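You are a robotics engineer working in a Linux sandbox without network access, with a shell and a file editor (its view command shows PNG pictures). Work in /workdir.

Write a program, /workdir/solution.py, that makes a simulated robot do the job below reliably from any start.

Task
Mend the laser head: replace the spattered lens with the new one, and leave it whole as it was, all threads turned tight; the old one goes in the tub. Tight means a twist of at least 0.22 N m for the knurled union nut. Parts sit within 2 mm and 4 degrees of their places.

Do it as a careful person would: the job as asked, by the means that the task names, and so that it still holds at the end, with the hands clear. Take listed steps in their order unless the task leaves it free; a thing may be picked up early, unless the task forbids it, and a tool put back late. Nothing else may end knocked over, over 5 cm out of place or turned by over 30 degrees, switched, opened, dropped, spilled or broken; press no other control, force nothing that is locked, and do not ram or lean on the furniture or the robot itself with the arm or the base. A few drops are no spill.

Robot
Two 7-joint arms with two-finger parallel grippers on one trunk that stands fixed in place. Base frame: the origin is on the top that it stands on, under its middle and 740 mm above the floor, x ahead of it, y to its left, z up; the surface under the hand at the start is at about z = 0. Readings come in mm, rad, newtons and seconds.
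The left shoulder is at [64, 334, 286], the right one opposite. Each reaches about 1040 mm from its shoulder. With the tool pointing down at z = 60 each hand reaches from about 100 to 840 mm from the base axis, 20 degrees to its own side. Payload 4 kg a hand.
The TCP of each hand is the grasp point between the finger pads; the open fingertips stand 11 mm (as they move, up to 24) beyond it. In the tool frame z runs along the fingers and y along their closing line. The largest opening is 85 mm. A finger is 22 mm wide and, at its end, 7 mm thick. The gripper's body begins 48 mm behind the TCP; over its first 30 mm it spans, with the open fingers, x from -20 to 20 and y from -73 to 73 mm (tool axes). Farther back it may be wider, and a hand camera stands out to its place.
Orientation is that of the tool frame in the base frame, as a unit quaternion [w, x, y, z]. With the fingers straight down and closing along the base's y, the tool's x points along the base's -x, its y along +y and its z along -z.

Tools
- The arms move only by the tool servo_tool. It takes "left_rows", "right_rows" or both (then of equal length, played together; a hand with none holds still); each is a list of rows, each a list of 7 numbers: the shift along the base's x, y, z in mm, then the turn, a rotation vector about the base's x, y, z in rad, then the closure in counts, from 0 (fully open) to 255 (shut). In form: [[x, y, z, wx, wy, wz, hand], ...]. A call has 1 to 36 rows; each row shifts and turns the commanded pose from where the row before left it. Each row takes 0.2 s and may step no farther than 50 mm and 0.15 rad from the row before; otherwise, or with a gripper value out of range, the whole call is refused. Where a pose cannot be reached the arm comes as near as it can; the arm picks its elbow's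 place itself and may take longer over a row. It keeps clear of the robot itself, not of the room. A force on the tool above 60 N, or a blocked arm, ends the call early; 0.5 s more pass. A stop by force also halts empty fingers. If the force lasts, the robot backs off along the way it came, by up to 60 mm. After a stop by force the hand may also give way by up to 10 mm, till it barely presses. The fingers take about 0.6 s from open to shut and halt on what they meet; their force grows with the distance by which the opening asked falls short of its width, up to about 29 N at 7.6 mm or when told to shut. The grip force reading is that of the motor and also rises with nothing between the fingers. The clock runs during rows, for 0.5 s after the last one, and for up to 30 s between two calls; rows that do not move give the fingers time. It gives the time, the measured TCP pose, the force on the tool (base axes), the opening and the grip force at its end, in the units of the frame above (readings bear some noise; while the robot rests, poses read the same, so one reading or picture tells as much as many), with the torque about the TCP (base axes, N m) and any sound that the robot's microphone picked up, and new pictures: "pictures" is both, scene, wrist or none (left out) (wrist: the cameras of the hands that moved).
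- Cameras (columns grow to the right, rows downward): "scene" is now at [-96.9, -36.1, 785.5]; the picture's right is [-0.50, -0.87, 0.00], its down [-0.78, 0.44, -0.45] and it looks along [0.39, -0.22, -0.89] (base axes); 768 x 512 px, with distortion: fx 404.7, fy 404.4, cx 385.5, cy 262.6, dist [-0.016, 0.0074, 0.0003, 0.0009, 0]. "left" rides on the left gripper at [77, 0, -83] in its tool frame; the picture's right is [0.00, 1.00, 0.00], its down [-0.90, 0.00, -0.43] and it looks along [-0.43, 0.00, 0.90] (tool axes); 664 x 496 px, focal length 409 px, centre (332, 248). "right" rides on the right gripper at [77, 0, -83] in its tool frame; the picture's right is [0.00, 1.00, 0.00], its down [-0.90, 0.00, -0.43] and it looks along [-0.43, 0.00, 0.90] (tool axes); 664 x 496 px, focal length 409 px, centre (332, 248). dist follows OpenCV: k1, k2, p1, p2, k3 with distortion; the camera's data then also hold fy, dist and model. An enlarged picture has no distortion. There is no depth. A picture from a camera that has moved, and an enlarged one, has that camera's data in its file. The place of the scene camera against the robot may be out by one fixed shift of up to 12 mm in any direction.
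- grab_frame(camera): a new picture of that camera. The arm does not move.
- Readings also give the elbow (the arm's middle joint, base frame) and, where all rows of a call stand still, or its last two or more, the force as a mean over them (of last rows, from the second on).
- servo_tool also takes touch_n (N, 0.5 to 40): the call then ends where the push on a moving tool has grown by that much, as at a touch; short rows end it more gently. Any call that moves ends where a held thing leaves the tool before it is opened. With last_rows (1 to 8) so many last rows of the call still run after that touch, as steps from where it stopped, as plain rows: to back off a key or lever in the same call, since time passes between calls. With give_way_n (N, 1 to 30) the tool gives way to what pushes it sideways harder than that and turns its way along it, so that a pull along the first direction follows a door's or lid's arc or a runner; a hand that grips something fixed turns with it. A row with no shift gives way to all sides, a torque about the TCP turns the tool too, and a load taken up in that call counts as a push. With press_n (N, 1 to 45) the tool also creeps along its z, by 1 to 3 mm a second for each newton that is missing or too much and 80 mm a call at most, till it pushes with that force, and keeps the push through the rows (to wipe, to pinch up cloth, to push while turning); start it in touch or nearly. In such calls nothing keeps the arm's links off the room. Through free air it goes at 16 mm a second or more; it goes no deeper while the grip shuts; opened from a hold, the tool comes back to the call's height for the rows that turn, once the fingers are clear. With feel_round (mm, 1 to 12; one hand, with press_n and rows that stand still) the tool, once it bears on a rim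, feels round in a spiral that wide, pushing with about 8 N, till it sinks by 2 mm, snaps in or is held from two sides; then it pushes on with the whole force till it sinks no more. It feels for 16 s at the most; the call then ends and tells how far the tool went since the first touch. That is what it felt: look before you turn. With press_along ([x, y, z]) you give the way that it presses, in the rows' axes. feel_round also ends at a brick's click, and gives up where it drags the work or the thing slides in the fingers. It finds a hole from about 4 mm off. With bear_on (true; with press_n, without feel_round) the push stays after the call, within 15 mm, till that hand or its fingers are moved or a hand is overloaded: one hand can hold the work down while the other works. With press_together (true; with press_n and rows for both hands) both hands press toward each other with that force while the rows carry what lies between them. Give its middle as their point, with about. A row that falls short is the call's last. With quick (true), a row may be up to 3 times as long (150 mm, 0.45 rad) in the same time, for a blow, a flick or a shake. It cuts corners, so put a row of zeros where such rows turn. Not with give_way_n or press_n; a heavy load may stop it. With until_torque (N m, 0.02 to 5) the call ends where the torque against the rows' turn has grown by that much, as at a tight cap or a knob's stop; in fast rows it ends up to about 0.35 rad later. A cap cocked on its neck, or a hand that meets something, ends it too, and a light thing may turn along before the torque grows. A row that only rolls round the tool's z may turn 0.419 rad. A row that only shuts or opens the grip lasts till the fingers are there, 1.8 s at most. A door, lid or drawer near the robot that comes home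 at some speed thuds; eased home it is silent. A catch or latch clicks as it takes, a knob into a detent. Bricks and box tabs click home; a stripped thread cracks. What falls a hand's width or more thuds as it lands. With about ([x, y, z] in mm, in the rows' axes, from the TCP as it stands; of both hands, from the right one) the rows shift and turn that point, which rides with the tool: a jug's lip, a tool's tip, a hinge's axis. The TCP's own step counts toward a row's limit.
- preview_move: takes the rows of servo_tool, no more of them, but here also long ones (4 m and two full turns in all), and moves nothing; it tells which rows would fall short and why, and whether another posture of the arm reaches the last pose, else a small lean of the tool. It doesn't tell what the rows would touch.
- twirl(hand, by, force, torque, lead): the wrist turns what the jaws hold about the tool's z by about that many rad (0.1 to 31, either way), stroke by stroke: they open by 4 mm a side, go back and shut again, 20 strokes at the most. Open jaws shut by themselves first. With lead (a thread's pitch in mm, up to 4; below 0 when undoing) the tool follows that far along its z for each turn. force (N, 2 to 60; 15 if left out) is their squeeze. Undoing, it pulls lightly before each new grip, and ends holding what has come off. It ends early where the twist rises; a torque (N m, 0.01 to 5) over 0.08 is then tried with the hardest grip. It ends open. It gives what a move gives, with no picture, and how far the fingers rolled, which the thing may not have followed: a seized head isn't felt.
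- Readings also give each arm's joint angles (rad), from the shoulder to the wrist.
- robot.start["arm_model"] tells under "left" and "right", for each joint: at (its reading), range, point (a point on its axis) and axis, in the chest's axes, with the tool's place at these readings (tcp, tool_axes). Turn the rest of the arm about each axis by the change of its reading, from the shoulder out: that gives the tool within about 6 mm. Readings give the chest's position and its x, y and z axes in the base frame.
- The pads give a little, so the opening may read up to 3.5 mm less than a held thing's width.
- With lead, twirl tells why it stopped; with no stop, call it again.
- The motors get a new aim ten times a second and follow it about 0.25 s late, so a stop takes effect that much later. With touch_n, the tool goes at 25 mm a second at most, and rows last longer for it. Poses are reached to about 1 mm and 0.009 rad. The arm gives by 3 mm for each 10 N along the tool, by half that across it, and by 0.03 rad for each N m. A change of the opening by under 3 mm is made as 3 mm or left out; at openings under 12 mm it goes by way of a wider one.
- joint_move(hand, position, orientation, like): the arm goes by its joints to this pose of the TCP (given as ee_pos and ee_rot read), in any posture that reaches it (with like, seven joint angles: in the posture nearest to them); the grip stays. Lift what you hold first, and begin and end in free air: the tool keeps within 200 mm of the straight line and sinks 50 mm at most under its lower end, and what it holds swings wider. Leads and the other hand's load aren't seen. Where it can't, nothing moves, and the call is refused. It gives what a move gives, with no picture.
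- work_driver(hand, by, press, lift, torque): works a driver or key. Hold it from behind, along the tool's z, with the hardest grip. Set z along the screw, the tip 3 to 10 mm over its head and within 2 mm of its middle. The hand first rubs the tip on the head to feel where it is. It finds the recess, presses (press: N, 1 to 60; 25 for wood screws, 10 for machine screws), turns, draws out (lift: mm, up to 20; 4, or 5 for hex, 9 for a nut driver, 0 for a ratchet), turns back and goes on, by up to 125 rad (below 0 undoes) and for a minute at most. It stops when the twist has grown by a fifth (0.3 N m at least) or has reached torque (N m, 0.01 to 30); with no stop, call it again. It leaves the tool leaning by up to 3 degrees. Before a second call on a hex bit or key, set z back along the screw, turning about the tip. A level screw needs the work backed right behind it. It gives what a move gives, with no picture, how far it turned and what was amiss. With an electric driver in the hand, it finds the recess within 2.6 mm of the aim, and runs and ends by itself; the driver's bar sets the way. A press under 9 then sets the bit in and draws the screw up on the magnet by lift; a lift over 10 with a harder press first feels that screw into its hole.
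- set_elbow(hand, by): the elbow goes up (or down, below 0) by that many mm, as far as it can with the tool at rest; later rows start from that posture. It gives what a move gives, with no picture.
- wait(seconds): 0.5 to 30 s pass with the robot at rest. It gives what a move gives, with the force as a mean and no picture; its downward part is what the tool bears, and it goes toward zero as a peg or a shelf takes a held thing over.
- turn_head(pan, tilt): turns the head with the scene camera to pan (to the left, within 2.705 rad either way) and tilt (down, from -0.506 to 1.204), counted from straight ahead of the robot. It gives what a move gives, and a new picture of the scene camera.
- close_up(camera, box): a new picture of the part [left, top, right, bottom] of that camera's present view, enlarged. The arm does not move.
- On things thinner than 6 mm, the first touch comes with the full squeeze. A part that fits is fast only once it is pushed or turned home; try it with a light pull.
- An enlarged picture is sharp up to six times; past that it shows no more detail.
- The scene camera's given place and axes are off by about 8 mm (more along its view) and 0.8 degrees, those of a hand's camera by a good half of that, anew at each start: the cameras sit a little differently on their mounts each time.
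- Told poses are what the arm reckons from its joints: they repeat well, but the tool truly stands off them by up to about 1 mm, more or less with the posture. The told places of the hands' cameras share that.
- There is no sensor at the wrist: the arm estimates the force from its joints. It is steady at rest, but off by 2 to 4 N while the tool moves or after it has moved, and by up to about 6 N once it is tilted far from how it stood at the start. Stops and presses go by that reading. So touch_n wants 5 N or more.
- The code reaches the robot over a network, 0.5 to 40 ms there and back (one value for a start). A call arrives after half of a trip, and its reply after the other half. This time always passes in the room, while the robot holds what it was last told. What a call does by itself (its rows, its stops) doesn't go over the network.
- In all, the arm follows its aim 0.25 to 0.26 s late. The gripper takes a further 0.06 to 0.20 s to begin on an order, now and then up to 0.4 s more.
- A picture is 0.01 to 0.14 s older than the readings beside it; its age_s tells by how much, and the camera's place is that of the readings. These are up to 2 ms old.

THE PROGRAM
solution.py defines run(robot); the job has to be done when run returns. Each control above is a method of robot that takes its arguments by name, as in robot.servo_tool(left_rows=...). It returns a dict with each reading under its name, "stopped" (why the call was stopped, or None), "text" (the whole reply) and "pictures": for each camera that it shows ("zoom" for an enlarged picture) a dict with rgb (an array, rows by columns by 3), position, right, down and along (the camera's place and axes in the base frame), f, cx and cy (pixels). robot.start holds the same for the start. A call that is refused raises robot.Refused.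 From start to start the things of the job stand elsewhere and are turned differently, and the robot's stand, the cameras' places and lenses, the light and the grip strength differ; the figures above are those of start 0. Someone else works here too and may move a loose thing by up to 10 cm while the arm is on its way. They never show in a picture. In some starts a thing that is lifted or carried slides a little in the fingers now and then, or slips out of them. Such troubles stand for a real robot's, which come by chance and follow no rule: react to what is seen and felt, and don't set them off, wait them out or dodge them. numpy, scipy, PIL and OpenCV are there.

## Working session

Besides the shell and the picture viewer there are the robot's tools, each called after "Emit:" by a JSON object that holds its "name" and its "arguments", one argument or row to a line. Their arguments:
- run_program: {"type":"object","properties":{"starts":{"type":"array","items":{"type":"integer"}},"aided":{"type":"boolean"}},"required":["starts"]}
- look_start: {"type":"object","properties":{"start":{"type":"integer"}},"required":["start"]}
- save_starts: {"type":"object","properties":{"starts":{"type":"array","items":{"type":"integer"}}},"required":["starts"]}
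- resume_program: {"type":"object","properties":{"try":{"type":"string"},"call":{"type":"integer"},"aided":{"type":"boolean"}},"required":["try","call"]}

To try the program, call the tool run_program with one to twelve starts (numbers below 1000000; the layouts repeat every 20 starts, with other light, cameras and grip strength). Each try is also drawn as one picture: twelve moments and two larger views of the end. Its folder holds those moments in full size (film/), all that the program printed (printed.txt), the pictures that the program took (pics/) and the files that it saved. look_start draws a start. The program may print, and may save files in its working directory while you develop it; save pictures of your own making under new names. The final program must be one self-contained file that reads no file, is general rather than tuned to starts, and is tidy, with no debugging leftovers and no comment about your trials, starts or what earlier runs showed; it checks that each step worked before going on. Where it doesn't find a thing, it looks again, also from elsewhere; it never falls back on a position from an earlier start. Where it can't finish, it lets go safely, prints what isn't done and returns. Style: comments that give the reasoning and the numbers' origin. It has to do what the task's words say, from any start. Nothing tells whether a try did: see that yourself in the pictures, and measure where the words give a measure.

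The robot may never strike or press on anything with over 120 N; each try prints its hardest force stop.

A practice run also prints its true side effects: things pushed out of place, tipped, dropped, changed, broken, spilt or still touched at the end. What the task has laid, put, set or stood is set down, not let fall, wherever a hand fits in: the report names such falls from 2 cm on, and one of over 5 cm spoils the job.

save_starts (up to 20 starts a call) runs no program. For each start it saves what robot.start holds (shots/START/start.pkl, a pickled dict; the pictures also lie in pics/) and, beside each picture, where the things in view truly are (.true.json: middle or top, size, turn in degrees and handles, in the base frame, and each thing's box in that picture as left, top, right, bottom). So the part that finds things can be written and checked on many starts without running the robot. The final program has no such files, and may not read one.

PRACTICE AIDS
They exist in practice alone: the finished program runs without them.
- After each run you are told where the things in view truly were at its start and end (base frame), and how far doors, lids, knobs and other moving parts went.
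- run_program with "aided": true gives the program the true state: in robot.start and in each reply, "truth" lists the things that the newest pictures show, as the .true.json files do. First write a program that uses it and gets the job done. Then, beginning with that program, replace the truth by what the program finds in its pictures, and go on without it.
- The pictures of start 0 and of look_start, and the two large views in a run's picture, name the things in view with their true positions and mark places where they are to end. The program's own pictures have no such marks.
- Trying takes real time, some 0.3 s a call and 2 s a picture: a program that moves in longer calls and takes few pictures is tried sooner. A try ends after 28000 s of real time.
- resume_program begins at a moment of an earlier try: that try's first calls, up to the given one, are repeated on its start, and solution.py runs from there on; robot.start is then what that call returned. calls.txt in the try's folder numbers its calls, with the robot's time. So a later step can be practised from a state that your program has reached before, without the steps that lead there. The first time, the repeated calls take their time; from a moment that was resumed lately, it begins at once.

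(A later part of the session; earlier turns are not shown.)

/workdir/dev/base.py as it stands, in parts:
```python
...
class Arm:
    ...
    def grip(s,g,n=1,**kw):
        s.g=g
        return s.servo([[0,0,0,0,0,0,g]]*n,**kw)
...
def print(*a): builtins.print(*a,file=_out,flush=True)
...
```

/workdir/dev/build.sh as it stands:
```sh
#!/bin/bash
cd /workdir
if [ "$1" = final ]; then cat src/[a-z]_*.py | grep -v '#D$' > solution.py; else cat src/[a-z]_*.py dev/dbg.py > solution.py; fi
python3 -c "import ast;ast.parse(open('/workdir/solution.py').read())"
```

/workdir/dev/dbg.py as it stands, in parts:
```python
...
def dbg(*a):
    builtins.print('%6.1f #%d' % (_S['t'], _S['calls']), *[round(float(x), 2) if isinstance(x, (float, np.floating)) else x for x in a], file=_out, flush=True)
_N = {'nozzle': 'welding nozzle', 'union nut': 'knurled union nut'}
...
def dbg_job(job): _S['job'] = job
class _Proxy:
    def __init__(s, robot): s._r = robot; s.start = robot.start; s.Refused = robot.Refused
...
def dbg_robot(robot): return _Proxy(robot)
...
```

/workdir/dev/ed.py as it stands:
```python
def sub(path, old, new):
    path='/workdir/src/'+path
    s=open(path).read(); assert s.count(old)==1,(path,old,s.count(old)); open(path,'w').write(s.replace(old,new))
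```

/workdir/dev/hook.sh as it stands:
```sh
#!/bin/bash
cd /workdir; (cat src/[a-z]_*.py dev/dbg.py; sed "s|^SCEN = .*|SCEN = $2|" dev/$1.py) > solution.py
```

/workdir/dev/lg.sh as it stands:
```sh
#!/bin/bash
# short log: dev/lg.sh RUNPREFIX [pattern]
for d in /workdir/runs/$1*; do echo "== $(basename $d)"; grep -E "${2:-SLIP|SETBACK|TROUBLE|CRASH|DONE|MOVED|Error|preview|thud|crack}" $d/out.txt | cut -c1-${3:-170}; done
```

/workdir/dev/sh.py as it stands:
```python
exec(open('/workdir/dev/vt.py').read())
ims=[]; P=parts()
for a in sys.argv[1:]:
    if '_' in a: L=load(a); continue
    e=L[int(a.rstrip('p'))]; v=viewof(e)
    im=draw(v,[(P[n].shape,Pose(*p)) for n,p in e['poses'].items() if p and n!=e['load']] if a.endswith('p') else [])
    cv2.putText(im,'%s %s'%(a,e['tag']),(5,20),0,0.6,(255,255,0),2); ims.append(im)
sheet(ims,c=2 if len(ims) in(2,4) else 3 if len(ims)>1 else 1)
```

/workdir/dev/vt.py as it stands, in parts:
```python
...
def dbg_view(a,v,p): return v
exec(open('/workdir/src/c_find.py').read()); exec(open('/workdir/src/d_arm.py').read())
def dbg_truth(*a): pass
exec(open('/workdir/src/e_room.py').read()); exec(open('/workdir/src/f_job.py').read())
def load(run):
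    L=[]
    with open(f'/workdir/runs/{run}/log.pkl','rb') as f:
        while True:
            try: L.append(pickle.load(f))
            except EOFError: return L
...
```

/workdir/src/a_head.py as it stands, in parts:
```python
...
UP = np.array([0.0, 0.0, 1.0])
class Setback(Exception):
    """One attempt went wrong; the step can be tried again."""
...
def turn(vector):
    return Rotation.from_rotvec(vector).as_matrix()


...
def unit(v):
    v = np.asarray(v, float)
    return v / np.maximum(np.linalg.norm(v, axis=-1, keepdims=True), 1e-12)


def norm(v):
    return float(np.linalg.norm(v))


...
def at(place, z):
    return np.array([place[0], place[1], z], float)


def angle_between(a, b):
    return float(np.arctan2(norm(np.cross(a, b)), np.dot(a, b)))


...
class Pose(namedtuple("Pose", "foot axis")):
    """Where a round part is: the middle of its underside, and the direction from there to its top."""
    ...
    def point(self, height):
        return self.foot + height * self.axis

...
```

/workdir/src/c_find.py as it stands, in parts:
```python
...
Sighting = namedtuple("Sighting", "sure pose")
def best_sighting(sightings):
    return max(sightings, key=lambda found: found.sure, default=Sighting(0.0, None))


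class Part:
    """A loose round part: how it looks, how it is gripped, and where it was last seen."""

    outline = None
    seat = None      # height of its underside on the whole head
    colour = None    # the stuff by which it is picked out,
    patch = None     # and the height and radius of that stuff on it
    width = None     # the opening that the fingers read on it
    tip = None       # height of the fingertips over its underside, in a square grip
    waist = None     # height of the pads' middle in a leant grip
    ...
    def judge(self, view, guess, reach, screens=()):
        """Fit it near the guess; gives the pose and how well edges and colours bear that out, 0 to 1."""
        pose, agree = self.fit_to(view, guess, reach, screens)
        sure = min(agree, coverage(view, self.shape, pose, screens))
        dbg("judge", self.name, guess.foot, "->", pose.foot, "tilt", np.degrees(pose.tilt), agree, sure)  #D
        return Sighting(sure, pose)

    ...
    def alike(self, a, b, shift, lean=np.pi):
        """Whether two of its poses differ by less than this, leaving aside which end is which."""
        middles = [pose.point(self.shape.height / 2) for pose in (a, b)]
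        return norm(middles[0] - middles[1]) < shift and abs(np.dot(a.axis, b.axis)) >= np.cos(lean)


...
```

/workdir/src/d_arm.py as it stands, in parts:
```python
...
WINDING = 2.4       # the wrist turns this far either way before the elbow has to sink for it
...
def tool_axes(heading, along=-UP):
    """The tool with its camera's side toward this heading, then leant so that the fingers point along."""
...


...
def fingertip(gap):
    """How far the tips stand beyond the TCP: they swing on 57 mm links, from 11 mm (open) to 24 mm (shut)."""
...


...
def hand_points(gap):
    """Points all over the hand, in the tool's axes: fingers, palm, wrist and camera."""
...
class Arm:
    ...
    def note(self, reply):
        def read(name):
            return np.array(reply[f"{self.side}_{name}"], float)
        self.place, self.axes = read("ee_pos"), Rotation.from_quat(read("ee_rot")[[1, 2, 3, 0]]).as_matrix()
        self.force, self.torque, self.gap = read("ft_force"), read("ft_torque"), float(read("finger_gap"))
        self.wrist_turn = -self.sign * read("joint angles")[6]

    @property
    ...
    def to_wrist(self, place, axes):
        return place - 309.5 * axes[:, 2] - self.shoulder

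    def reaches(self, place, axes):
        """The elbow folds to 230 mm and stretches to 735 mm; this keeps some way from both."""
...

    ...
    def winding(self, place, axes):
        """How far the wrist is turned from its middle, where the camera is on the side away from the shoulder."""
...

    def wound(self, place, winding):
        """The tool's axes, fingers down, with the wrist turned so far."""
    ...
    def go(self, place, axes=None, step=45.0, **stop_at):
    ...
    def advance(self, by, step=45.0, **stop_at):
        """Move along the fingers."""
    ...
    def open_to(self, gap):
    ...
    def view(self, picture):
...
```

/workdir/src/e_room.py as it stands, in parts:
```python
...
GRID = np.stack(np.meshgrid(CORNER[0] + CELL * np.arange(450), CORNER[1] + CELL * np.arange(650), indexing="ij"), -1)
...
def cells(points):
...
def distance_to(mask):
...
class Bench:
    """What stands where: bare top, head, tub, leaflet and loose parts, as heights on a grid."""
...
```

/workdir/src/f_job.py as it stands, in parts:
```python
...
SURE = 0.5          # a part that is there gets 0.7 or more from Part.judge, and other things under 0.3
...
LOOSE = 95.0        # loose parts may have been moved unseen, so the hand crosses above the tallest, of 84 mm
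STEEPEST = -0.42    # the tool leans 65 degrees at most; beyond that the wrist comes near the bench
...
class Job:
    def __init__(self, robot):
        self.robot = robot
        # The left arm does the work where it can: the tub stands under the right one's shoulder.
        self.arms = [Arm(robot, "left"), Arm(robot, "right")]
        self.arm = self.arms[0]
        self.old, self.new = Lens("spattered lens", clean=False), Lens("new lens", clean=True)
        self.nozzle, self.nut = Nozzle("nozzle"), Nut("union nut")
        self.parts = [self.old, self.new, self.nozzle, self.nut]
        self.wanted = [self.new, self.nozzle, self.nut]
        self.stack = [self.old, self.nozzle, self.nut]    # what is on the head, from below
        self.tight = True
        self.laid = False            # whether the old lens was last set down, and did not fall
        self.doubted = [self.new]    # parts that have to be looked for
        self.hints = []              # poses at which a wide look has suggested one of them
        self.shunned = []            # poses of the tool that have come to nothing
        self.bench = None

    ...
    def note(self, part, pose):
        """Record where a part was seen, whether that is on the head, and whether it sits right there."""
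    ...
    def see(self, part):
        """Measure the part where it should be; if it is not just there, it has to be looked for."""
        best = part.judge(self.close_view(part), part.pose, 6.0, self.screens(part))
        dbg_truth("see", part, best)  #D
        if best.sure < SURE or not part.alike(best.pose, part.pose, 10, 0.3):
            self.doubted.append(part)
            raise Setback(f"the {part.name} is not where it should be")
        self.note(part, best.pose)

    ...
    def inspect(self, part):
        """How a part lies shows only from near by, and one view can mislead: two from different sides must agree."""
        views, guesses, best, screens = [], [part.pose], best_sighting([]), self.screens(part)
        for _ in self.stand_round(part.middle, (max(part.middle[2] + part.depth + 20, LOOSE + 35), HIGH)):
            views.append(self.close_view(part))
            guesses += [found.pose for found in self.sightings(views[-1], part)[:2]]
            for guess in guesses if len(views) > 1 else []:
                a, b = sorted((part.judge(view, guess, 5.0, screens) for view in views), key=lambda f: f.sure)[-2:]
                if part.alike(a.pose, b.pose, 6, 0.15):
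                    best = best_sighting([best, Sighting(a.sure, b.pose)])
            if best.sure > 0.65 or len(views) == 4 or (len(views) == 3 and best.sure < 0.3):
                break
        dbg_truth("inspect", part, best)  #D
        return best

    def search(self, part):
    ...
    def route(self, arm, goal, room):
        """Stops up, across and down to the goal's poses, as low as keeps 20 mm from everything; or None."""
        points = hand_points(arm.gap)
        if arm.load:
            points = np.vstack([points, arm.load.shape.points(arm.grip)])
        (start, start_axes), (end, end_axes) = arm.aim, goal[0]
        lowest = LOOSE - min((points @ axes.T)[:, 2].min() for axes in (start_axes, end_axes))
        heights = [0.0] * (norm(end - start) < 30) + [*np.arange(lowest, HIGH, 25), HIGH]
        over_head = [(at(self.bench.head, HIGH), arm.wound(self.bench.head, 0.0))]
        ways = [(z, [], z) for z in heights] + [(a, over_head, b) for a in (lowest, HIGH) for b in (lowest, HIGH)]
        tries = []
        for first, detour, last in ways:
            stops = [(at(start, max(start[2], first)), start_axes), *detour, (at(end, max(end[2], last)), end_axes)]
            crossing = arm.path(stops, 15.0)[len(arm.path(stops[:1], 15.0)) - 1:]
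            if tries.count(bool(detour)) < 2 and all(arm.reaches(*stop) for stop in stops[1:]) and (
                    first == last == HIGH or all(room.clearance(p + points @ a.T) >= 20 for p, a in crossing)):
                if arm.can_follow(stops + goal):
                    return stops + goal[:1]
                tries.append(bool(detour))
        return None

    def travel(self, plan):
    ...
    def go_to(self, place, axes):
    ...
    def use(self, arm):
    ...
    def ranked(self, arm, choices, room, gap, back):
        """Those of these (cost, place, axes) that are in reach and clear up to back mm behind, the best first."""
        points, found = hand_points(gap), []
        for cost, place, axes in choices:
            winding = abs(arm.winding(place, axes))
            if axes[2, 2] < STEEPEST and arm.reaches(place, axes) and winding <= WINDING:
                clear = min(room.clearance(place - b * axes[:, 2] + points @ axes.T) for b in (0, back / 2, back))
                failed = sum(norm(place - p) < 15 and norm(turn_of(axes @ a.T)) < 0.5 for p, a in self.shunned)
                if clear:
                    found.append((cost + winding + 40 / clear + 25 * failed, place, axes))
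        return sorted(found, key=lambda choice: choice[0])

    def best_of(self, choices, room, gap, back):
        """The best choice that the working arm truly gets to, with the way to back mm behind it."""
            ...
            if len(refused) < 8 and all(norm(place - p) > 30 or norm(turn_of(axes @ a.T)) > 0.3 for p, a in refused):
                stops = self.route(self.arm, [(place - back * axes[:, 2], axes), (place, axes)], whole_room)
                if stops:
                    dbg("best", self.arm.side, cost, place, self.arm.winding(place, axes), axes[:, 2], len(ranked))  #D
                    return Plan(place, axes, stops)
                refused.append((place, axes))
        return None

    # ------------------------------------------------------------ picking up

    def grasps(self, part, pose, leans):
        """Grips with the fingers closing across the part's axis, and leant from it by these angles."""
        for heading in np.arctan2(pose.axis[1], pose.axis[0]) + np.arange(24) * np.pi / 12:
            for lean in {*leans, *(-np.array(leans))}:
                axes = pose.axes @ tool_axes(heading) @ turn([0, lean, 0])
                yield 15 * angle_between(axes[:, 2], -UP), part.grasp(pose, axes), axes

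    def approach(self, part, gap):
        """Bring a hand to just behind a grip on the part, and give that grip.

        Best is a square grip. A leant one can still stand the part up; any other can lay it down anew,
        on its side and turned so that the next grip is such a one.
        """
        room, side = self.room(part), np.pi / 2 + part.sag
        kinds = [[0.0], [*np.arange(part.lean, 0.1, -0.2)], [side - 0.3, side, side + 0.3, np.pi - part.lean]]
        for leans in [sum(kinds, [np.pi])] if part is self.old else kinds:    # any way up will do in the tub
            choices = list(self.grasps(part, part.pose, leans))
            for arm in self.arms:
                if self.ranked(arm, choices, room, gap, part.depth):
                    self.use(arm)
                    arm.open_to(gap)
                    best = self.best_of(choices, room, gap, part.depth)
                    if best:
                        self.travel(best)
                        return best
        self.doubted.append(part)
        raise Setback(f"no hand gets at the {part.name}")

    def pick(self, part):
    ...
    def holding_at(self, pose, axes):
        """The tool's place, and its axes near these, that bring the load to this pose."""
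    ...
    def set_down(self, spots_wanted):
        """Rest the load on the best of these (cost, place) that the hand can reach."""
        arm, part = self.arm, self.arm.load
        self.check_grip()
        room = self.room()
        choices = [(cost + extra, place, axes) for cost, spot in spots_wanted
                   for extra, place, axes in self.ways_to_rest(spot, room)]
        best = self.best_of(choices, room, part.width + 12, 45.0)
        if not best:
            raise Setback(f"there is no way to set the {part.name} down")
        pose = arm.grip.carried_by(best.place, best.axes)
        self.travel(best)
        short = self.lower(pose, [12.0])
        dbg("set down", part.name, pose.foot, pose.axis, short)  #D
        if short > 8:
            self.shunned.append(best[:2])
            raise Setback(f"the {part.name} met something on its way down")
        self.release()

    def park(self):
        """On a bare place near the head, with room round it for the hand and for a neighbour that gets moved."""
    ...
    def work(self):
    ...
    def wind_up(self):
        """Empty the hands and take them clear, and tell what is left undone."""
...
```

View /tmp/a.png

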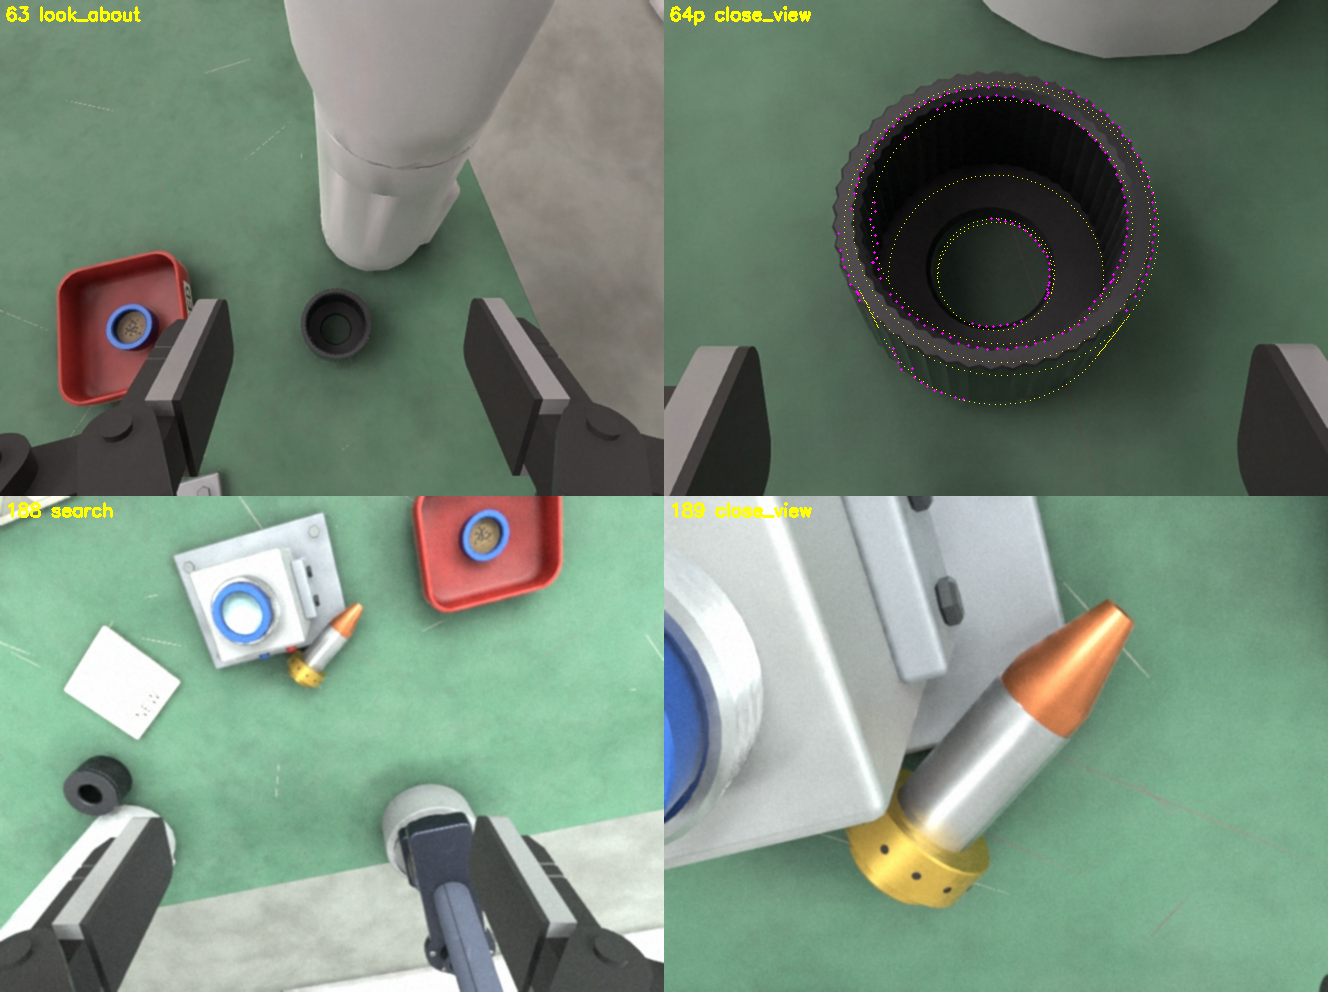

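```bash
cd /workdir; cp -r src /tmp/src_v3; python3 - <<'E'
exec(open('/workdir/dev/ed.py').read())
# elbow
sub('d_arm.py', """        self.wrist_turn = -self.sign * read("joint angles")[6]
""", """        self.elbow, self.wrist_turn = read("elbow"), -self.sign * read("joint angles")[6]
""")
sub('d_arm.py', """    # Moves

""", """    def raise_elbow(self):
        \"\"\"Leant moves can leave the elbow out to the side, where it meets the mast and hems the wrist in.\"\"\"
        aside = np.dot(self.elbow - self.shoulder, unit(np.cross(UP, self.to_wrist(self.place, self.axes))))
        dbg("elbow", self.side, aside, self.elbow) if abs(aside) > 60 else None  #D
        if abs(aside) > 120:
            with suppress(self.robot.Refused):
                self.note(self.robot.set_elbow(hand=self.side, by=300))
                dbg("   raised", self.elbow, self.place - self.aim[0])  #D

    # Moves

""")
sub('f_job.py', """        points = hand_points(arm.gap)
        if arm.load:
""", """        arm.raise_elbow()
        points = hand_points(arm.gap)
        if arm.load:
""")
sub('f_job.py', """        arm = self.arm
        if arm.load:
            arm.go(arm.aim[0] + 15 * UP, step=5.0)
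""", """        arm = self.arm
        arm.raise_elbow()
        if arm.load:
            arm.go(arm.aim[0] + 15 * UP, step=5.0)
""")
# reach
sub('f_job.py', """            winding = abs(arm.winding(place, axes))
            if axes[2, 2] < STEEPEST and arm.reaches(place, axes) and winding <= WINDING:
""", """            winding, behind = abs(arm.winding(place, axes)), place - back * axes[:, 2]
            way_in = place, behind, at(behind, max(behind[2], LOOSE + 25))
            if axes[2, 2] < STEEPEST and winding <= WINDING and all(arm.reaches(stop, axes) for stop in way_in):
""")
sub('f_job.py', """        if short > 8:
            self.shunned.append(best[:2])
            raise""", """        if short > 8 or (pose.tilt > 1 and part is not self.old):    # a part laid on its side twice is laid otherwise
            self.shunned.append(best[:2])
        if short > 8:
            raise""")
# triangulation
sub('c_find.py', """class Part:
""", """def crossing(eyes, points):
    \"\"\"Where sightings of one point best agree: each is some seven times surer across its ray than along it.\"\"\"
    weights = [np.eye(3) - 0.98 * np.outer(ray, ray) for ray in unit(np.subtract(points, eyes))]
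    return np.linalg.solve(sum(weights), sum(weight @ point for weight, point in zip(weights, points)))


class Part:
""")
sub('f_job.py', """                a, b = sorted((part.judge(view, guess, 5.0, screens) for view in views), key=lambda f: f.sure)[-2:]
                if part.alike(a.pose, b.pose, 6, 0.15):
                    best = best_sighting([best, Sighting(a.sure, b.pose)])
""", """                (a, eye_a), (b, eye_b) = sorted(((part.judge(view, guess, 5.0, screens), view.eye) for view in views),
                                                key=lambda each: each[0].sure)[-2:]
                if part.alike(a.pose, b.pose, 8, 0.15):
                    middles = [found.pose.point(part.shape.height / 2) for found in (a, b)]
                    foot = b.pose.foot + crossing([eye_a, eye_b], middles) - middles[1]
                    best = best_sighting([best, Sighting(a.sure, Pose(foot, b.pose.axis))])
""")
sub('f_job.py', """        if best.sure < SURE or not part.alike(best.pose, part.pose, 10, 0.3):
""", """        # A fit that is weak, as of the nut in deep shadow, counts only if it bears out what was known.
        if best.sure < 0.3 or not part.alike(best.pose, part.pose, *((10, 0.3) if best.sure > SURE else (3, 0.1))):
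""")
# drag
sub('f_job.py', """            choices = list(self.grasps(part, part.pose, leans))
            for arm in self.arms:
                if self.ranked(arm, choices, room, gap, part.depth):
                    self.use(arm)
                    arm.open_to(gap)
                    best = self.best_of(choices, room, gap, part.depth)
                    if best:
                        self.travel(best)
                        return best
        self.doubted.append(part)
        raise Setback(f"no hand gets at the {part.name}")
""", """            plan = self.reach_for(list(self.grasps(part, part.pose, leans)), room, gap, part.depth)
            if plan:
                return plan
        self.doubted.append(part)
        if part not in self.stack:
            self.drag(part)
        raise Setback(f"no grip had room at the {part.name}")

    def drag(self, part):
        \"\"\"Rest the fingertips on a part that lies too near something, and draw it toward the open.\"\"\"
        room, points, gap = self.room(part), part.shape.points(part.pose, 3.0), 14.0
        blocked = room.heights > max(points[:, 2].min(), 0) + 3
        free = distance_to(blocked) - distance_to(~blocked)
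        way = max((turn(a * UP) @ [length, 0, 0] for a in np.arange(24) * np.pi / 12 for length in (25, 40, 55)),
                  key=lambda way: sum(free[cells(points + t * way)].min() for t in (0.3, 0.6, 1.0)))
        choices = []
        for share, heading, lean in product((0.3, 0.5, 0.7), np.arange(24) * np.pi / 12, (0.0, -0.4, 0.4)):
            axes, spot = tool_axes(heading) @ turn([0, lean, 0]), part.pose.point(share * part.shape.height)
            top = points[np.linalg.norm((points - spot)[:, :2], axis=1) < gap, 2].max()
            if abs(np.dot(axes[:, 1], part.pose.axis)) < 0.3:    # the two tips straddle it, so that it cannot roll
                choices.append((10 * abs(lean) + 10 * abs(share - 0.5), at(spot, top) - fingertip(gap) * axes[:, 2], axes))
        if self.reach_for(choices, room, gap, 15.0):
            arm = self.arm
            if arm.advance(25.0, step=2.0, touch_n=6):
                dbg("drag", part.name, way, arm.place, arm.force)  #D
                arm.go(arm.aim[0] + way, step=5.0, touch_n=15)
                dbg("dragged", arm.place, arm.force)  #D
            arm.go(arm.aim[0] + 30 * UP)
""")
sub('f_job.py', """    # ------------------------------------------------------------ picking up
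""", """    def reach_for(self, choices, room, gap, back):
        \"\"\"Bring whichever hand gets there to back mm behind the best of these choices, and give that one; or None.\"\"\"
        for arm in self.arms:
            if self.ranked(arm, choices, room, gap, back):
                self.use(arm)
                arm.open_to(gap)
                best = self.best_of(choices, room, gap, back)
                if best:
                    self.travel(best)
                    return best
        return None

    # ------------------------------------------------------------ picking up
""")
E
grep -n "side effect\|fell\|fall" -r runs/014_start7/*.txt | head -5; ls runs/014_start7; python3 - <<'E'
import pickle
s=pickle.load(open('/workdir/shots/0/start.pkl','rb')); 
for j in s['arm_model']['left']['joints'] if 'joints' in s['arm_model']['left'] else [s['arm_model']['left']]: print(j)
E
```

```text
runs/014_start7/out.txt:53: 189.3 #115    preview: left hand would fall short: row 5, 6, 7 (row 5: the arm would meet the other arm; short by 32.0 mm and 0.0 rad; another posture of the arm r
runs/014_start7/out.txt:54: 189.3 #116    preview: left hand would fall short: row 5, 6, 7 (row 5: the arm would meet the other arm; short by 20.0 mm and 0.0 rad; another posture of the arm r
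runs/014_start7/out.txt:71: 207.9 #129    preview: left hand would fall short: row 1, 2, 3 (row 1: the arm would meet the other arm; short by 28.0 mm and 0.0 rad; another posture of the arm r
runs/014_start7/out.txt:72: 207.9 #130    preview: left hand would fall short: row 1, 2, 3 (row 1: the arm would meet the other arm; short by 40.0 mm and 0.0 rad; another posture of the arm r
runs/014_start7/out.txt:207: 301.8 #214    preview: left hand would fall short: row 4, 5, 6 (row 4: the arm would meet the other arm; short by 5.0 mm and 0.0 rad; another posture of the arm re
calls.txt
film
film.png
log.pkl
out.txt
pics
printed.txt
solution.py
{'at': [0.8512, 0.35954, 0.10908, 0.9259, -0.03979, 1.85738, 2.38133], 'range': [[-3.05433, 3.05433], [-2.19911, 2.19911], [-3.05433, 3.05433], [0.03491, 2.53073], [-3.05433, 3.05433], [-2.04204, 2.04204], [-3.05433, 3.05433]], 'point': [[60.0, 330.0, -128.3], [64.0, 333.5, 0.0], [117.6, 282.1, 197.0], [162.1, 221.8, 393.7], [302.6, 79.4, 452.5], [376.1, 9.2, 482.5], [376.1, 9.0, 315.0]], 'axis': [[0.0, 0.0, -1.0], [0.752, 0.6591, 0.0], [0.2319, -0.2646, 0.9361], [0.6803, 0.7319, 0.0383], [0.695, -0.6609, 0.2833], [0.6891, 0.7247, 0.0001], [0.0005, -0.0003, -1.0]], 'slides': [False, False, False, False, False, False, False], 'tcp': [376.1, 9.0, 173.0], 'tool_axes': [[-1.0, 0.0, -0.0005], [0.0, 1.0, -0.0003], [0.0005, -0.0003, -1.0]]}
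```

```bash
cd /workdir; cat >> dev/dbg.py <<'E'
_step = Job.step
def step(self):
    st = dict(call=_S['calls'], arms=[dict(camera=a.camera, head=a.head, green=a.green, aim=a.aim, closure=a.closure, load=a.load and a.load.name, grip=a.grip and tuple(a.grip)) for a in self.arms],
              arm=self.arms.index(self.arm), parts={p.name: (p.pose and tuple(p.pose), p.seated) for p in self.parts}, stack=[p.name for p in self.stack], tight=self.tight, laid=self.laid,
              doubted=[p.name for p in self.doubted], bench=dict(head=self.bench.head, bare=np.packbits(self.bench.bare), tub=self.bench.tub))
    with open('state.pkl', 'ab') as o: pickle.dump(st, o)
    return _step(self)
Job.step = step
def restore(robot, run, call):
    with open('/workdir/runs/%s/state.pkl' % run, 'rb') as f:
        while True:
            st = pickle.load(f)
            if st['call'] == call: break
    robot = dbg_robot(robot); s = dict(robot.start); s['pictures'] = {c: robot.grab_frame(camera=c)['pictures'][c] for c in ('left', 'right')}; robot.start = s
    job = Job(robot); dbg_job(job); P = {p.name: p for p in job.parts}
    for a, d in zip(job.arms, st['arms']):
        a.camera, a.head, a.green, a.aim, a.closure, a.load, a.grip = d['camera'], d['head'], d['green'], d['aim'], d['closure'], P.get(d['load']), d['grip'] and Pose(*d['grip'])
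    job.arm = job.arms[st['arm']]
    for n, (pose, seated) in st['parts'].items(): P[n].pose, P[n].seated = pose and Pose(*pose), seated
    job.stack, job.doubted, job.tight, job.laid = [P[n] for n in st['stack']], [P[n] for n in st['doubted']], st['tight'], st['laid']
    b = job.bench = Bench.__new__(Bench); b.head, b.tub = st['bench']['head'], st['bench']['tub']
    bare = np.unpackbits(st['bench']['bare'])[:GRID[..., 0].size].reshape(GRID.shape[:2]) > 0
    global from_above
    keep = from_above; from_above = lambda *a: bare; tub = b.tub; b.__init__([0], b.head); b.tub = tub; from_above = keep
    job.prepare = lambda: None
    return job
E
dev/build.sh; python3 -c "import solution"
```

```text
(no output)
```

Emit:
{"name": "run_program", "arguments": {
  "starts": [3,0],
  "aided": true
}}

```text
start 3: the program ran to its end; ended at 551 s after 315 calls; force stops 0; side effects: none; picture: runs/024_start3/film.png
truly, at the start (base frame, mm): new lens middle [198.0, 261.0, 14.0], turned -21.0 degrees; welding nozzle middle [275.0, 100.0, 150.0], turned -90.0 degrees; knurled union nut middle [275.0, 100.0, 114.0], turned -90.0 degrees; used tub top [275.0, -85.0, 4.0], turned -90.0 degrees; laser head leaflet middle [486.0, 160.0, 133.0], turned -86.0 degrees; optics pad middle [232.0, 258.0, 3.0], turned -55.0 degrees; tub middle [275.0, -85.0, 16.0], turned -90.0 degrees
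truly, at the end (base frame, mm): welding nozzle middle [275.0, 100.0, 150.0], turned -117.0 degrees; knurled union nut middle [275.0, 100.0, 114.0], turned 71.0 degrees; spattered lens middle [275.0, -85.0, 12.0], turned -75.0 degrees; used tub top [275.0, -85.0, 4.0], turned -90.0 degrees
The laser head is mended.

start 0: the program ran to its end; ended at 566 s after 329 calls; force stops 0; side effects: none; picture: runs/024_start0/film.png
truly, at the start (base frame, mm): new lens middle [458.0, -84.0, 8.0], turned 133.0 degrees; welding nozzle middle [275.0, -100.0, 150.0], turned -90.0 degrees; knurled union nut middle [275.0, -100.0, 114.0], turned -90.0 degrees; used tub top [275.0, -285.0, 4.0], turned -90.0 degrees; tub middle [275.0, -285.0, 16.0], turned -90.0 degrees; laser head leaflet middle [618.0, -176.0, 133.0], turned -92.0 degrees
truly, at the end (base frame, mm): welding nozzle middle [275.0, -100.0, 150.0], turned -92.0 degrees; knurled union nut middle [275.0, -100.0, 114.0], turned 49.0 degrees; spattered lens middle [277.0, -285.0, 12.0], turned -60.0 degrees; used tub top [275.0, -285.0, 4.0], turned -90.0 degrees
The laser head is mended.
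```

```bash
cd /workdir; dev/lg.sh 024 'STEP|elbow|raised|twists' 130
```

```text
== 024_start0
  88.4 #57 STEP load None ['spattered lens', 'nozzle', 'union nut'] []
  96.9 #60 elbow left -70.3 [171.9 370.  690.2]
 114.7 #69 elbow left -161.66 [-94. 129. 622.]
 116.9 #70    raised [ -7.9 143.9 656.9] [ 0.43 -0.31  0.01]
 252.2 #121 STEP load union nut ['spattered lens', 'nozzle'] []
 266.3 #133 STEP load None ['spattered lens', 'nozzle'] []
 277.4 #141 STEP load nozzle ['spattered lens'] []
 291.6 #153 STEP load None ['spattered lens'] []
 301.4 #161 STEP load spattered lens [] []
 315.9 #176 STEP load None [] []
 327.9 #186 STEP load new lens [] []
 338.9 #199 STEP load None ['new lens'] []
 352.7 #209 STEP load nozzle ['new lens'] []
 364.1 #222 STEP load None ['new lens', 'nozzle'] []
 375.9 #232 STEP load union nut ['new lens', 'nozzle'] []
 396.7 #245 STEP load None ['new lens', 'nozzle', 'union nut'] []
 547.0 #318 twists [0.23 0.21 0.31 0.61 0.3  0.46] [-1.4  0.8  2.7]
 549.3 #321 STEP load None ['new lens', 'nozzle', 'union nut'] []
 550.6 #322 elbow left 149.27 [267.9 323.9 652.2]
 556.0 #323    raised [209.9 288.9 677. ] [-0.28  0.22 -0.42]
 559.5 #327 elbow left -61.32 [118.9 -16.2 518. ]
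== 024_start3
  89.2 #57 STEP load None ['spattered lens', 'nozzle', 'union nut'] []
 249.0 #120 STEP load union nut ['spattered lens', 'nozzle'] []
 249.0 #121 elbow left 60.73 [134.  347.1 700.1]
 263.1 #132 STEP load None ['spattered lens', 'nozzle'] []
 264.6 #133 elbow left 99.14 [197.1 237.  673.1]
 274.1 #140 STEP load nozzle ['spattered lens'] []
 274.1 #141 elbow left 81.04 [183.  323.1 688.2]
 289.8 #152 STEP load None ['spattered lens'] []
 291.3 #153 elbow left 136.53 [236.1 192.  642.1]
 293.2 #154    raised [164.1 184.9 667. ] [-0.31  0.2  -0.21]
 301.3 #161 STEP load spattered lens [] []
 314.8 #176 STEP load None [] []
 321.2 #179 elbow right 63.24 [ 165.1 -372.   691.1]
 333.8 #188 STEP load new lens [] []
 333.8 #189 elbow right -71.04 [214. -22. 527.]
 344.8 #201 STEP load None ['new lens'] []
 344.8 #201 elbow right -63.21 [ 218.  -175.9  644.7]
 351.4 #204 elbow left -66.28 [168.  370.9 690.8]
 363.7 #213 STEP load nozzle ['new lens'] []
 363.7 #214 elbow left 69.11 [178. 147. 646.]
 374.7 #226 STEP load None ['new lens', 'nozzle'] []
 386.5 #236 STEP load union nut ['new lens', 'nozzle'] []
 407.3 #249 STEP load None ['new lens', 'nozzle', 'union nut'] []
 538.4 #304 twists [0.41 0.48] [0.9 0.6 0.2]
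 540.6 #307 STEP load None ['new lens', 'nozzle', 'union nut'] []
 541.8 #308 elbow left 138.7 [350.9 210.  564.9]
 543.6 #309    raised [288. 166. 599.] [ 0.11 -0.95 -0.04]
```

```bash
cd /workdir; cat > dev/x7.py <<'E'
SCEN = None
def _run(robot):
    run_, call, seed, names, rad, tilt = SCEN
    job = restore(robot, run_, call); rng = np.random.default_rng(seed); P = {p.name: p for p in job.parts}
    def until(step):
        job.step = step
        try: job.work()
        except Trouble as why: dbg('TROUBLE', why); return False
        return True
    def in_hand(part):
        def step():
            if job.arm.load is part and angle_between(job.arm.grip.axis, -UP) < 0.12: return True
            if job.arm.load: job.park()
            elif job.doubted: job.search(job.doubted[0])
            else: job.pick(part)
        return step
    def parked(part):
        def step():
            if job.arm.load: job.park()
            elif job.doubted: job.search(job.doubted[0])
            elif part.pose.tilt > 0.1 or part in job.stack: job.pick(part)
            else: return True
        return step
    for name in names:
        part = P[name]; t0 = _S['t']
        if not until(in_hand(part)): break
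        dbg('ROUND got', name, _S['t'] - t0)
        arm = job.arm; a = rng.uniform(0, 2 * np.pi); r = rng.uniform(*rad)
        spot = at(arm.head + r * np.array([np.cos(a), np.sin(a), 0]), 200 if name == 'union nut' else 125)
        try:
            job.go_to(*job.holding_at(Pose(spot, UP), arm.wound(spot, 0.0)))
            p, R = arm.aim; arm.go(p, R @ turn([0, rng.uniform(-tilt, tilt), 0])); arm.load = None; part.pose = Pose(spot, UP)
            arm.open_to(85); arm.go(p + 20 * UP, R); job.robot.wait(seconds=2)
        except Setback as why: dbg('hook', why)
        t = [t for t in job.robot.grab_frame(camera='scene')['truth'] + job.robot.grab_frame(camera=arm.side)['truth'] if t['name'] == _N.get(name, name)]
        dbg('ROUND dropped', name, 'at', spot - arm.head, '->', *([np.array(t[0]['centre']) - arm.head, t[0]['tilt']] if t else []))
        job.doubted.append(part); t0 = _S['t']
        if not until(in_hand(part)) or not until(parked(part)): break
        dbg('ROUND ok', name, _S['t'] - t0)
    job.wind_up()
E
dev/hook.sh x7 "('024_start3',176,1,['nozzle','new lens','nozzle','union nut','new lens','nozzle'],(25,80),0.1)"
```

```text
(no output)
```

Emit:
{"name": "resume_program", "arguments": {
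  "try": "024_start3",
  "call": 176,
  "aided": true
}}

```text
start 3: the program ran to its end; ended at 1596 s after 796 calls; force stops 0; side effects: none; picture: runs/025_start3/film.png
truly, at the start (base frame, mm): new lens middle [198.0, 261.0, 14.0], turned -21.0 degrees; welding nozzle middle [275.0, 100.0, 150.0], turned -90.0 degrees; knurled union nut middle [275.0, 100.0, 114.0], turned -90.0 degrees; used tub top [275.0, -85.0, 4.0], turned -90.0 degrees; laser head leaflet middle [486.0, 160.0, 133.0], turned -86.0 degrees; optics pad middle [232.0, 258.0, 3.0], turned -55.0 degrees; tub middle [275.0, -85.0, 16.0], turned -90.0 degrees
truly, at the end (base frame, mm): new lens middle [300.0, 421.0, 8.0], turned 105.0 degrees; welding nozzle middle [144.0, -24.0, 42.0], turned -12.0 degrees; knurled union nut middle [379.0, 139.0, 31.0], turned -105.0 degrees; spattered lens middle [275.0, -87.0, 12.0], turned -76.0 degrees; used tub top [275.0, -88.0, 4.0], turned -91.0 degrees
Looking for it, as the nozzle slipped out of the fingers.
Looking for it, as the nozzle slipped out of the fingers.
Once more, as the new lens lies otherwise than it seemed.
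Once more, as no grip had room at the new lens.
Not done: the new lens is not in its place on the head; the nozzle is not in its place on the head; the union nut is not in its place on the head; the union nut is not tight.
```

```bash
cd /workdir; dev/lg.sh 025 'ROUND|SLIP|SETBACK|TROUBLE|CRASH|MOVED|INSPECT|drag|set down|hook' 150
```

```text
== 025_start3
 327.0 #12 ROUND got nozzle 327.0
 334.6 #20 ROUND dropped nozzle at [-77.06  -5.73 125.  ] -> [-116.29   61.64   14.  ] 100
 345.9 #32 INSPECT nozzle c [159.24 162.05  13.93] tilt 99.92 sure 0.7 ERR [ 0.2  0.  -0.1] true tilt 100
 387.1 #53 set down nozzle [ 376.02 -166.61   20.68] [-0.   -0.99 -0.17] 0.0
 418.0 #70 SLIP the nozzle slipped out of the fingers [ 314.89 -247.55   95.56]
 446.9 #90 INSPECT nozzle c [ 396.71 -184.71   13.8 ] tilt 99.88 sure 0.69 ERR [ 0.7  0.3 -0.2] true tilt 100
 478.3 #110 set down nozzle [175.84 -63.29  20.68] [-0.85 -0.49 -0.17] 0.04
 496.4 #123 SLIP the nozzle slipped out of the fingers [175.51 -61.46  43.59]
 512.2 #137 INSPECT nozzle c [139.77 -82.61  13.09] tilt 101.4 sure 0.74 ERR [0.8 0.4 0.1] true tilt 100
 552.5 #159 set down nozzle [140. -84.   0.] [-0.  0.  1.] 0.8
 582.7 #183 set down nozzle [144. -24.   0.] [ 0. -0.  1.] -0.01
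 585.4 #186 ROUND ok nozzle 250.8
 604.5 #198 ROUND got new lens 19.1
 613.0 #206 ROUND dropped new lens at [ 39.98 -13.36 125.  ] -> [97.16  2.06  8.  ] 0
 639.0 #224 INSPECT new lens c [371.81 102.59   7.96] tilt 0.33 sure 0.7 ERR [-0.2  0.6 -0. ] true tilt 0
 649.3 #230 SETBACK the new lens lies otherwise than it seemed
 664.7 #239 drag new lens [-14.24 -53.13   0.  ] [373.  104.3  39.2] [ 0.8 -0.1  0.7]
 667.4 #240 dragged [358.7  50.5  39.3] [ 2.   1.2 -0.5]
 668.1 #241 SETBACK no grip had room at the new lens
 684.2 #255 INSPECT new lens c [371.32 100.83   7.95] tilt 0.41 sure 0.67 ERR [ 0.3 -0.2  0.9] true tilt 0
 713.3 #274 set down new lens [ 376. -208.    0.] [0. 0. 1.] 0.51
 740.0 #294 set down new lens [302. 416.   0.] [0. 0. 1.] 0.94
 742.0 #297 ROUND ok new lens 129.0
 757.5 #307 ROUND got nozzle 15.5
 765.4 #315 ROUND dropped nozzle at [ 22.28 -41.96 125.  ] -> [  24.71 -110.36   31.  ] 67
 776.9 #327 INSPECT nozzle c [300.54  -9.6   30.63] tilt 67.31 sure 0.83 ERR [ 0.5  0.4 -0.4] true tilt 67
 805.8 #346 set down nozzle [144. -24.   0.] [-0.  0.  1.] 0.41
 832.3 #367 set down nozzle [144. -24.   0.] [-0.  0.  1.] 0.18
 834.7 #370 ROUND ok nozzle 69.3
 845.5 #380 ROUND got union nut 10.8
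 853.6 #388 ROUND dropped union nut at [ 65.45  11.45 200.  ] -> [103.71  38.64  31.  ] 131
 906.0 #416 INSPECT union nut c [424.62  56.43  21.41] tilt 89.86 sure 0.21 ERR [ 45.6 -82.6  -9.6] true tilt 131
 947.2 #438 INSPECT union nut c [380.35 135.57  30.12] tilt 86.01 sure 0.37 ERR [ 1.3 -3.4 -0.9] true tilt 131
 998.4 #459 INSPECT union nut c [378.64 134.49  22.31] tilt 87.95 sure 0.36 ERR [-0.4 -4.5 -8.7] true tilt 131
1060.3 #495 INSPECT union nut c [267.23 145.45  25.72] tilt 95.08 sure 0.35 ERR [-111.8    6.4   -5.3] true tilt 131
1105.5 #523 INSPECT union nut none
1204.0 #574 INSPECT union nut c [378.81 138.39  26.11] tilt 86.32 sure 0.38 ERR [-0.2 -0.6 -4.9] true tilt 131
1251.9 #599 INSPECT union nut c [402.01 296.49  29.48] tilt 77.38 sure 0.35 ERR [ 23.  157.5  -1.5] true tilt 131
1280.6 #619 INSPECT union nut c [398.35 281.78  28.65] tilt 86.16 sure 0.22 ERR [ 19.3 142.8  -2.4] true tilt 131
1313.8 #639 INSPECT union nut c [399.14 300.05  20.02] tilt 76.42 sure 0.23 ERR [ 20.1 161.1 -11. ] true tilt 131
1430.4 #706 INSPECT union nut c [403.34 290.37  31.47] tilt 81.84 sure 0.4 ERR [ 24.3 151.4   0.5] true tilt 131
1501.2 #747 INSPECT union nut c [381.88 139.54  22.8 ] tilt 5.21 sure 0.24 ERR [ 2.9  0.5 -8.2] true tilt 131
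1573.8 #788 INSPECT union nut c [263.3   63.8   28.82] tilt 77.83 sure 0.2 ERR [-115.7  -75.2   -2.2] true tilt 131
1590.3 #794 TROUBLE the union nut was not found
```

```bash
cd /workdir; awk '($1>388 && $1<419) || ($1>479 && $1<497)' runs/025_start3/out.txt | grep -vE "judge|preview" | cut -c1-210; awk '$1>636 && $1<662' runs/025_start3/out.txt | grep -vE "judge" | cut -c1-170
```

```text
 389.8 #56 pic 10 close_view
 389.8 #56 SEE nozzle c [ 373.68 -208.53   12.04] tilt 100.66 sure 0.91 ERR [-0.3  0.5 -2. ] true tilt 100
 391.1 #58 best right 18.36 [ 373.98 -219.29   24.01] 2.01 [-0.02  0.82 -0.58] 1
 398.0 #60 pic 11 look_about
 399.7 #62 pic 12 close_view
 399.7 #62 SEE nozzle c [ 373.59 -208.41   12.08] tilt 100.57 sure 0.91 ERR [-0.4  0.6 -1.9] true tilt 100
 406.4 #67 pic 13 check_grip
 406.4 #67 GRIP nozzle c [ 373.42 -209.     32.82] tilt 100.75 sure 0.86 ERR [-0.6  0.  -0.2] true tilt 100
 406.4 #67    in hand [26.63 -0.01 44.21] [-41.28   0.08]
 406.4 #67 elbow right -247.19 [ 248.1 -684.1  414. ]
 412.4 #68    raised [ 340.  -527.9  530.1] [-0.06  0.06  0.33]
 412.4 #69 best right -6.92 [ 296.75 -237.56   49.85] -0.77 [-0.36  0.62 -0.69] 18
 418.0 #70    stopped: stopped in row 26 (right hand): the held thing left the tool; the commanded pose is now the measured one
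 418.0 #70 SLIP the nozzle slipped out of the fingers [ 314.89 -247.55   95.56]
 480.7 #113 pic 23 close_view
 480.7 #113 SEE nozzle c [139.74 -82.45  13.26] tilt 99.87 sure 0.67 ERR [ 0.7  0.6 -0.7] true tilt 100
 482.1 #114 elbow left -83.93 [ 25.1 102.1 637.9]
 482.1 #115 best left 18.53 [130.71 -88.    25.39] 2.38 [ 0.69  0.42 -0.59] 1
 486.6 #117 pic 24 look_about
 488.6 #119 pic 25 close_view
 488.6 #119 SEE nozzle c [140.66 -82.15  12.09] tilt 100.83 sure 0.72 ERR [ 1.7  0.8 -1.9] true tilt 100
 496.4 #123    stopped: stopped in row 4 (left hand): the held thing left the tool; the commanded pose is now the measured one
 496.4 #123 SLIP the nozzle slipped out of the fingers [175.51 -61.46  43.59]
 639.0 #224 pic 46 close_view
 639.0 #224 INSPECT new lens c [371.81 102.59   7.96] tilt 0.33 sure 0.7 ERR [-0.2  0.6 -0. ] true tilt 0
 643.0 #225 elbow left 89.0 [257.1 301.1 657. ]
 643.0 #226 best left 25.18 [375.11 103.87  28.95] -2.23 [-0.18 -0.07 -0.98] 1
 646.3 #228 pic 47 look_about
 649.3 #230 pic 48 close_view
 649.3 #230 SEE new lens c [372.71 103.05   8.28] tilt 171.27 sure 0.9 ERR [0.7 1.1 0.3] true tilt 0
 649.3 #230 SETBACK the new lens lies otherwise than it seemed
 649.3 #230 elbow left 185.66 [379.2 373.  557.1]
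 651.9 #231    raised [301.1 252.7 622.1] [0.25 0.42 0.14]
 656.4 #235 best left 7.33 [372.71 103.05  42.41] -0.67 [ 0.  0. -1.] 69
 659.9 #237 pic 49 look_about
```

```bash
cd /workdir; grep -E "pic " runs/025_start3/out.txt | awk '$1>880 && $1<950' | tr '\n' ';' | cut -c1-600; awk '$1>649 && $1<650' runs/025_start3/out.txt | cut -c1-170; python3 dev/sh.py 025_start3 48 46 77 78 ; cat dev/vt.py dev/ev2.py
```

```text
 893.5 #410 pic 84 close_view; 906.0 #416 pic 85 close_view; 913.4 #421 pic 86 search; 920.1 #425 pic 87 close_view; 926.7 #429 pic 88 close_view; 933.4 #433 pic 89 close_view; 947.2 #438 pic 90 close_view;
 649.3 #230 pic 48 close_view
 649.3 #230 judge new lens [371.81 102.63   0.46] -> [371.61 102.74  15.69] tilt 171.27 0.9 0.9
 649.3 #230 SEE new lens c [372.71 103.05   8.28] tilt 171.27 sure 0.9 ERR [0.7 1.1 0.3] true tilt 0
 649.3 #230 SETBACK the new lens lies otherwise than it seemed
 649.3 #230 elbow left 185.66 [379.2 373.  557.1]
import pickle,sys,numpy as np,cv2
exec(open('/workdir/src/a_head.py').read()); exec(open('/workdir/src/b_vision.py').read())
np.set_printoptions(suppress=True,precision=2,linewidth=200)
def benchcol(rgb):
    a=rgb[::4,::4].reshape(-1,3).astype(np.float32); m=(a[:,1]>a[:,0]*1.15)&(a[:,1]>a[:,2]*1.04)
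    return np.median(a[m],0)
def draw(view,items,k=1):
    im=cv2.resize(np.clip(view.rgb,0,255).astype(np.uint8),None,fx=k,fy=k,interpolation=cv2.INTER_CUBIC)
    for shape,pose in items:
        pts,t=shape.lines(pose.axes.T@(view.eye-pose.foot),1.0); w=pose.foot+pts@pose.axes.T; px=view.project(w)
        far,_=meet(view,shape,pose,px); ok=far>np.linalg.norm(w-view.eye,axis=1)-1.5
        for u in px[ok]: cv2.circle(im,tuple(np.round((u+.5)*k-.5).astype(int)),0,(255,255,0),-1)
        e=find_edges(view,shape,pose,1.0)
        for u in e.targets: cv2.circle(im,tuple(np.round((u+.5)*k-.5).astype(int)),1,(255,0,255),-1)
    return im
def sheet(ims,c=3,out='/tmp/a.png',W=1600):
    from PIL import Image
    h,w=ims[0].shape[:2]; ims=[cv2.resize(i,(w,h)) if i.shape[:2]!=(h,w) else i for i in ims]
    while len(ims)%c: ims.append(0*ims[0])
    S=Image.fromarray(np.vstack([np.hstack(ims[i:i+c]) for i in range(0,len(ims),c)]))
    if S.width>W: S=S.resize((W,int(S.height*W/S.width)),Image.LANCZOS)
    S.save(out)
def dbg(*a): 
    if VERB: print(*[np.round(x,2) if isinstance(x,(float,np.floating,np.ndarray)) else x for x in a])
VERB=False
def dbg_view(a,v,p): return v
exec(open('/workdir/src/c_find.py').read()); exec(open('/workdir/src/d_arm.py').read())
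def dbg_truth(*a): pass
exec(open('/workdir/src/e_room.py').read()); exec(open('/workdir/src/f_job.py').read())
def load(run):
    L=[]
    with open(f'/workdir/runs/{run}/log.pkl','rb') as f:
        while True:
            try: L.append(pickle.load(f))
            except EOFError: return L
def viewof(e):
    pic=dict(e['pic']); pic['rgb']=cv2.imdecode(pic['rgb'],1)
    return View(pic,e['eye'],e['axes'],e['green'],[e['place']+h@e['R'].T for h in finger_hulls(e['gap'])])
class _R: pass
def parts():
    import types
    j=Job.__new__(Job); A=globals()['Arm']; globals()['Arm']=lambda *a:None
    Job.__init__(j,None); globals()['Arm']=A
    return {p.name:p for p in j.parts}
# offline: wide sightings vs truth
exec(open('/workdir/dev/vt.py').read())
import types,time
def mkjob(e):
    j=Job.__new__(Job); A=globals()['Arm']; globals()['Arm']=lambda *a:types.SimpleNamespace(load=None,head=e['head'])
    Job.__init__(j,None); globals()['Arm']=A
    for p in j.parts:
        q=e['poses'][p.name]; p.pose=q and Pose(*q)
    j.doubted=[]; j.bench=types.SimpleNamespace(fixed=np.zeros(GRID.shape[:2])); return j
if __name__=='__main__':
  for a in sys.argv[2:]:
    if '_' in a: L=load(a); continue
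    e=L[int(a)]; j=mkjob(e); p=[p for p in j.parts if p.name==sys.argv[1]][0]; t0=time.time()
    S=j.sightings(viewof(e),p)
    print(a,'%.1fs'%(time.time()-t0),[(round(float(f.sure),2),f.pose.point(p.shape.height/2).round().tolist(),round(np.degrees(f.pose.tilt))) for f in S[:4]])
```

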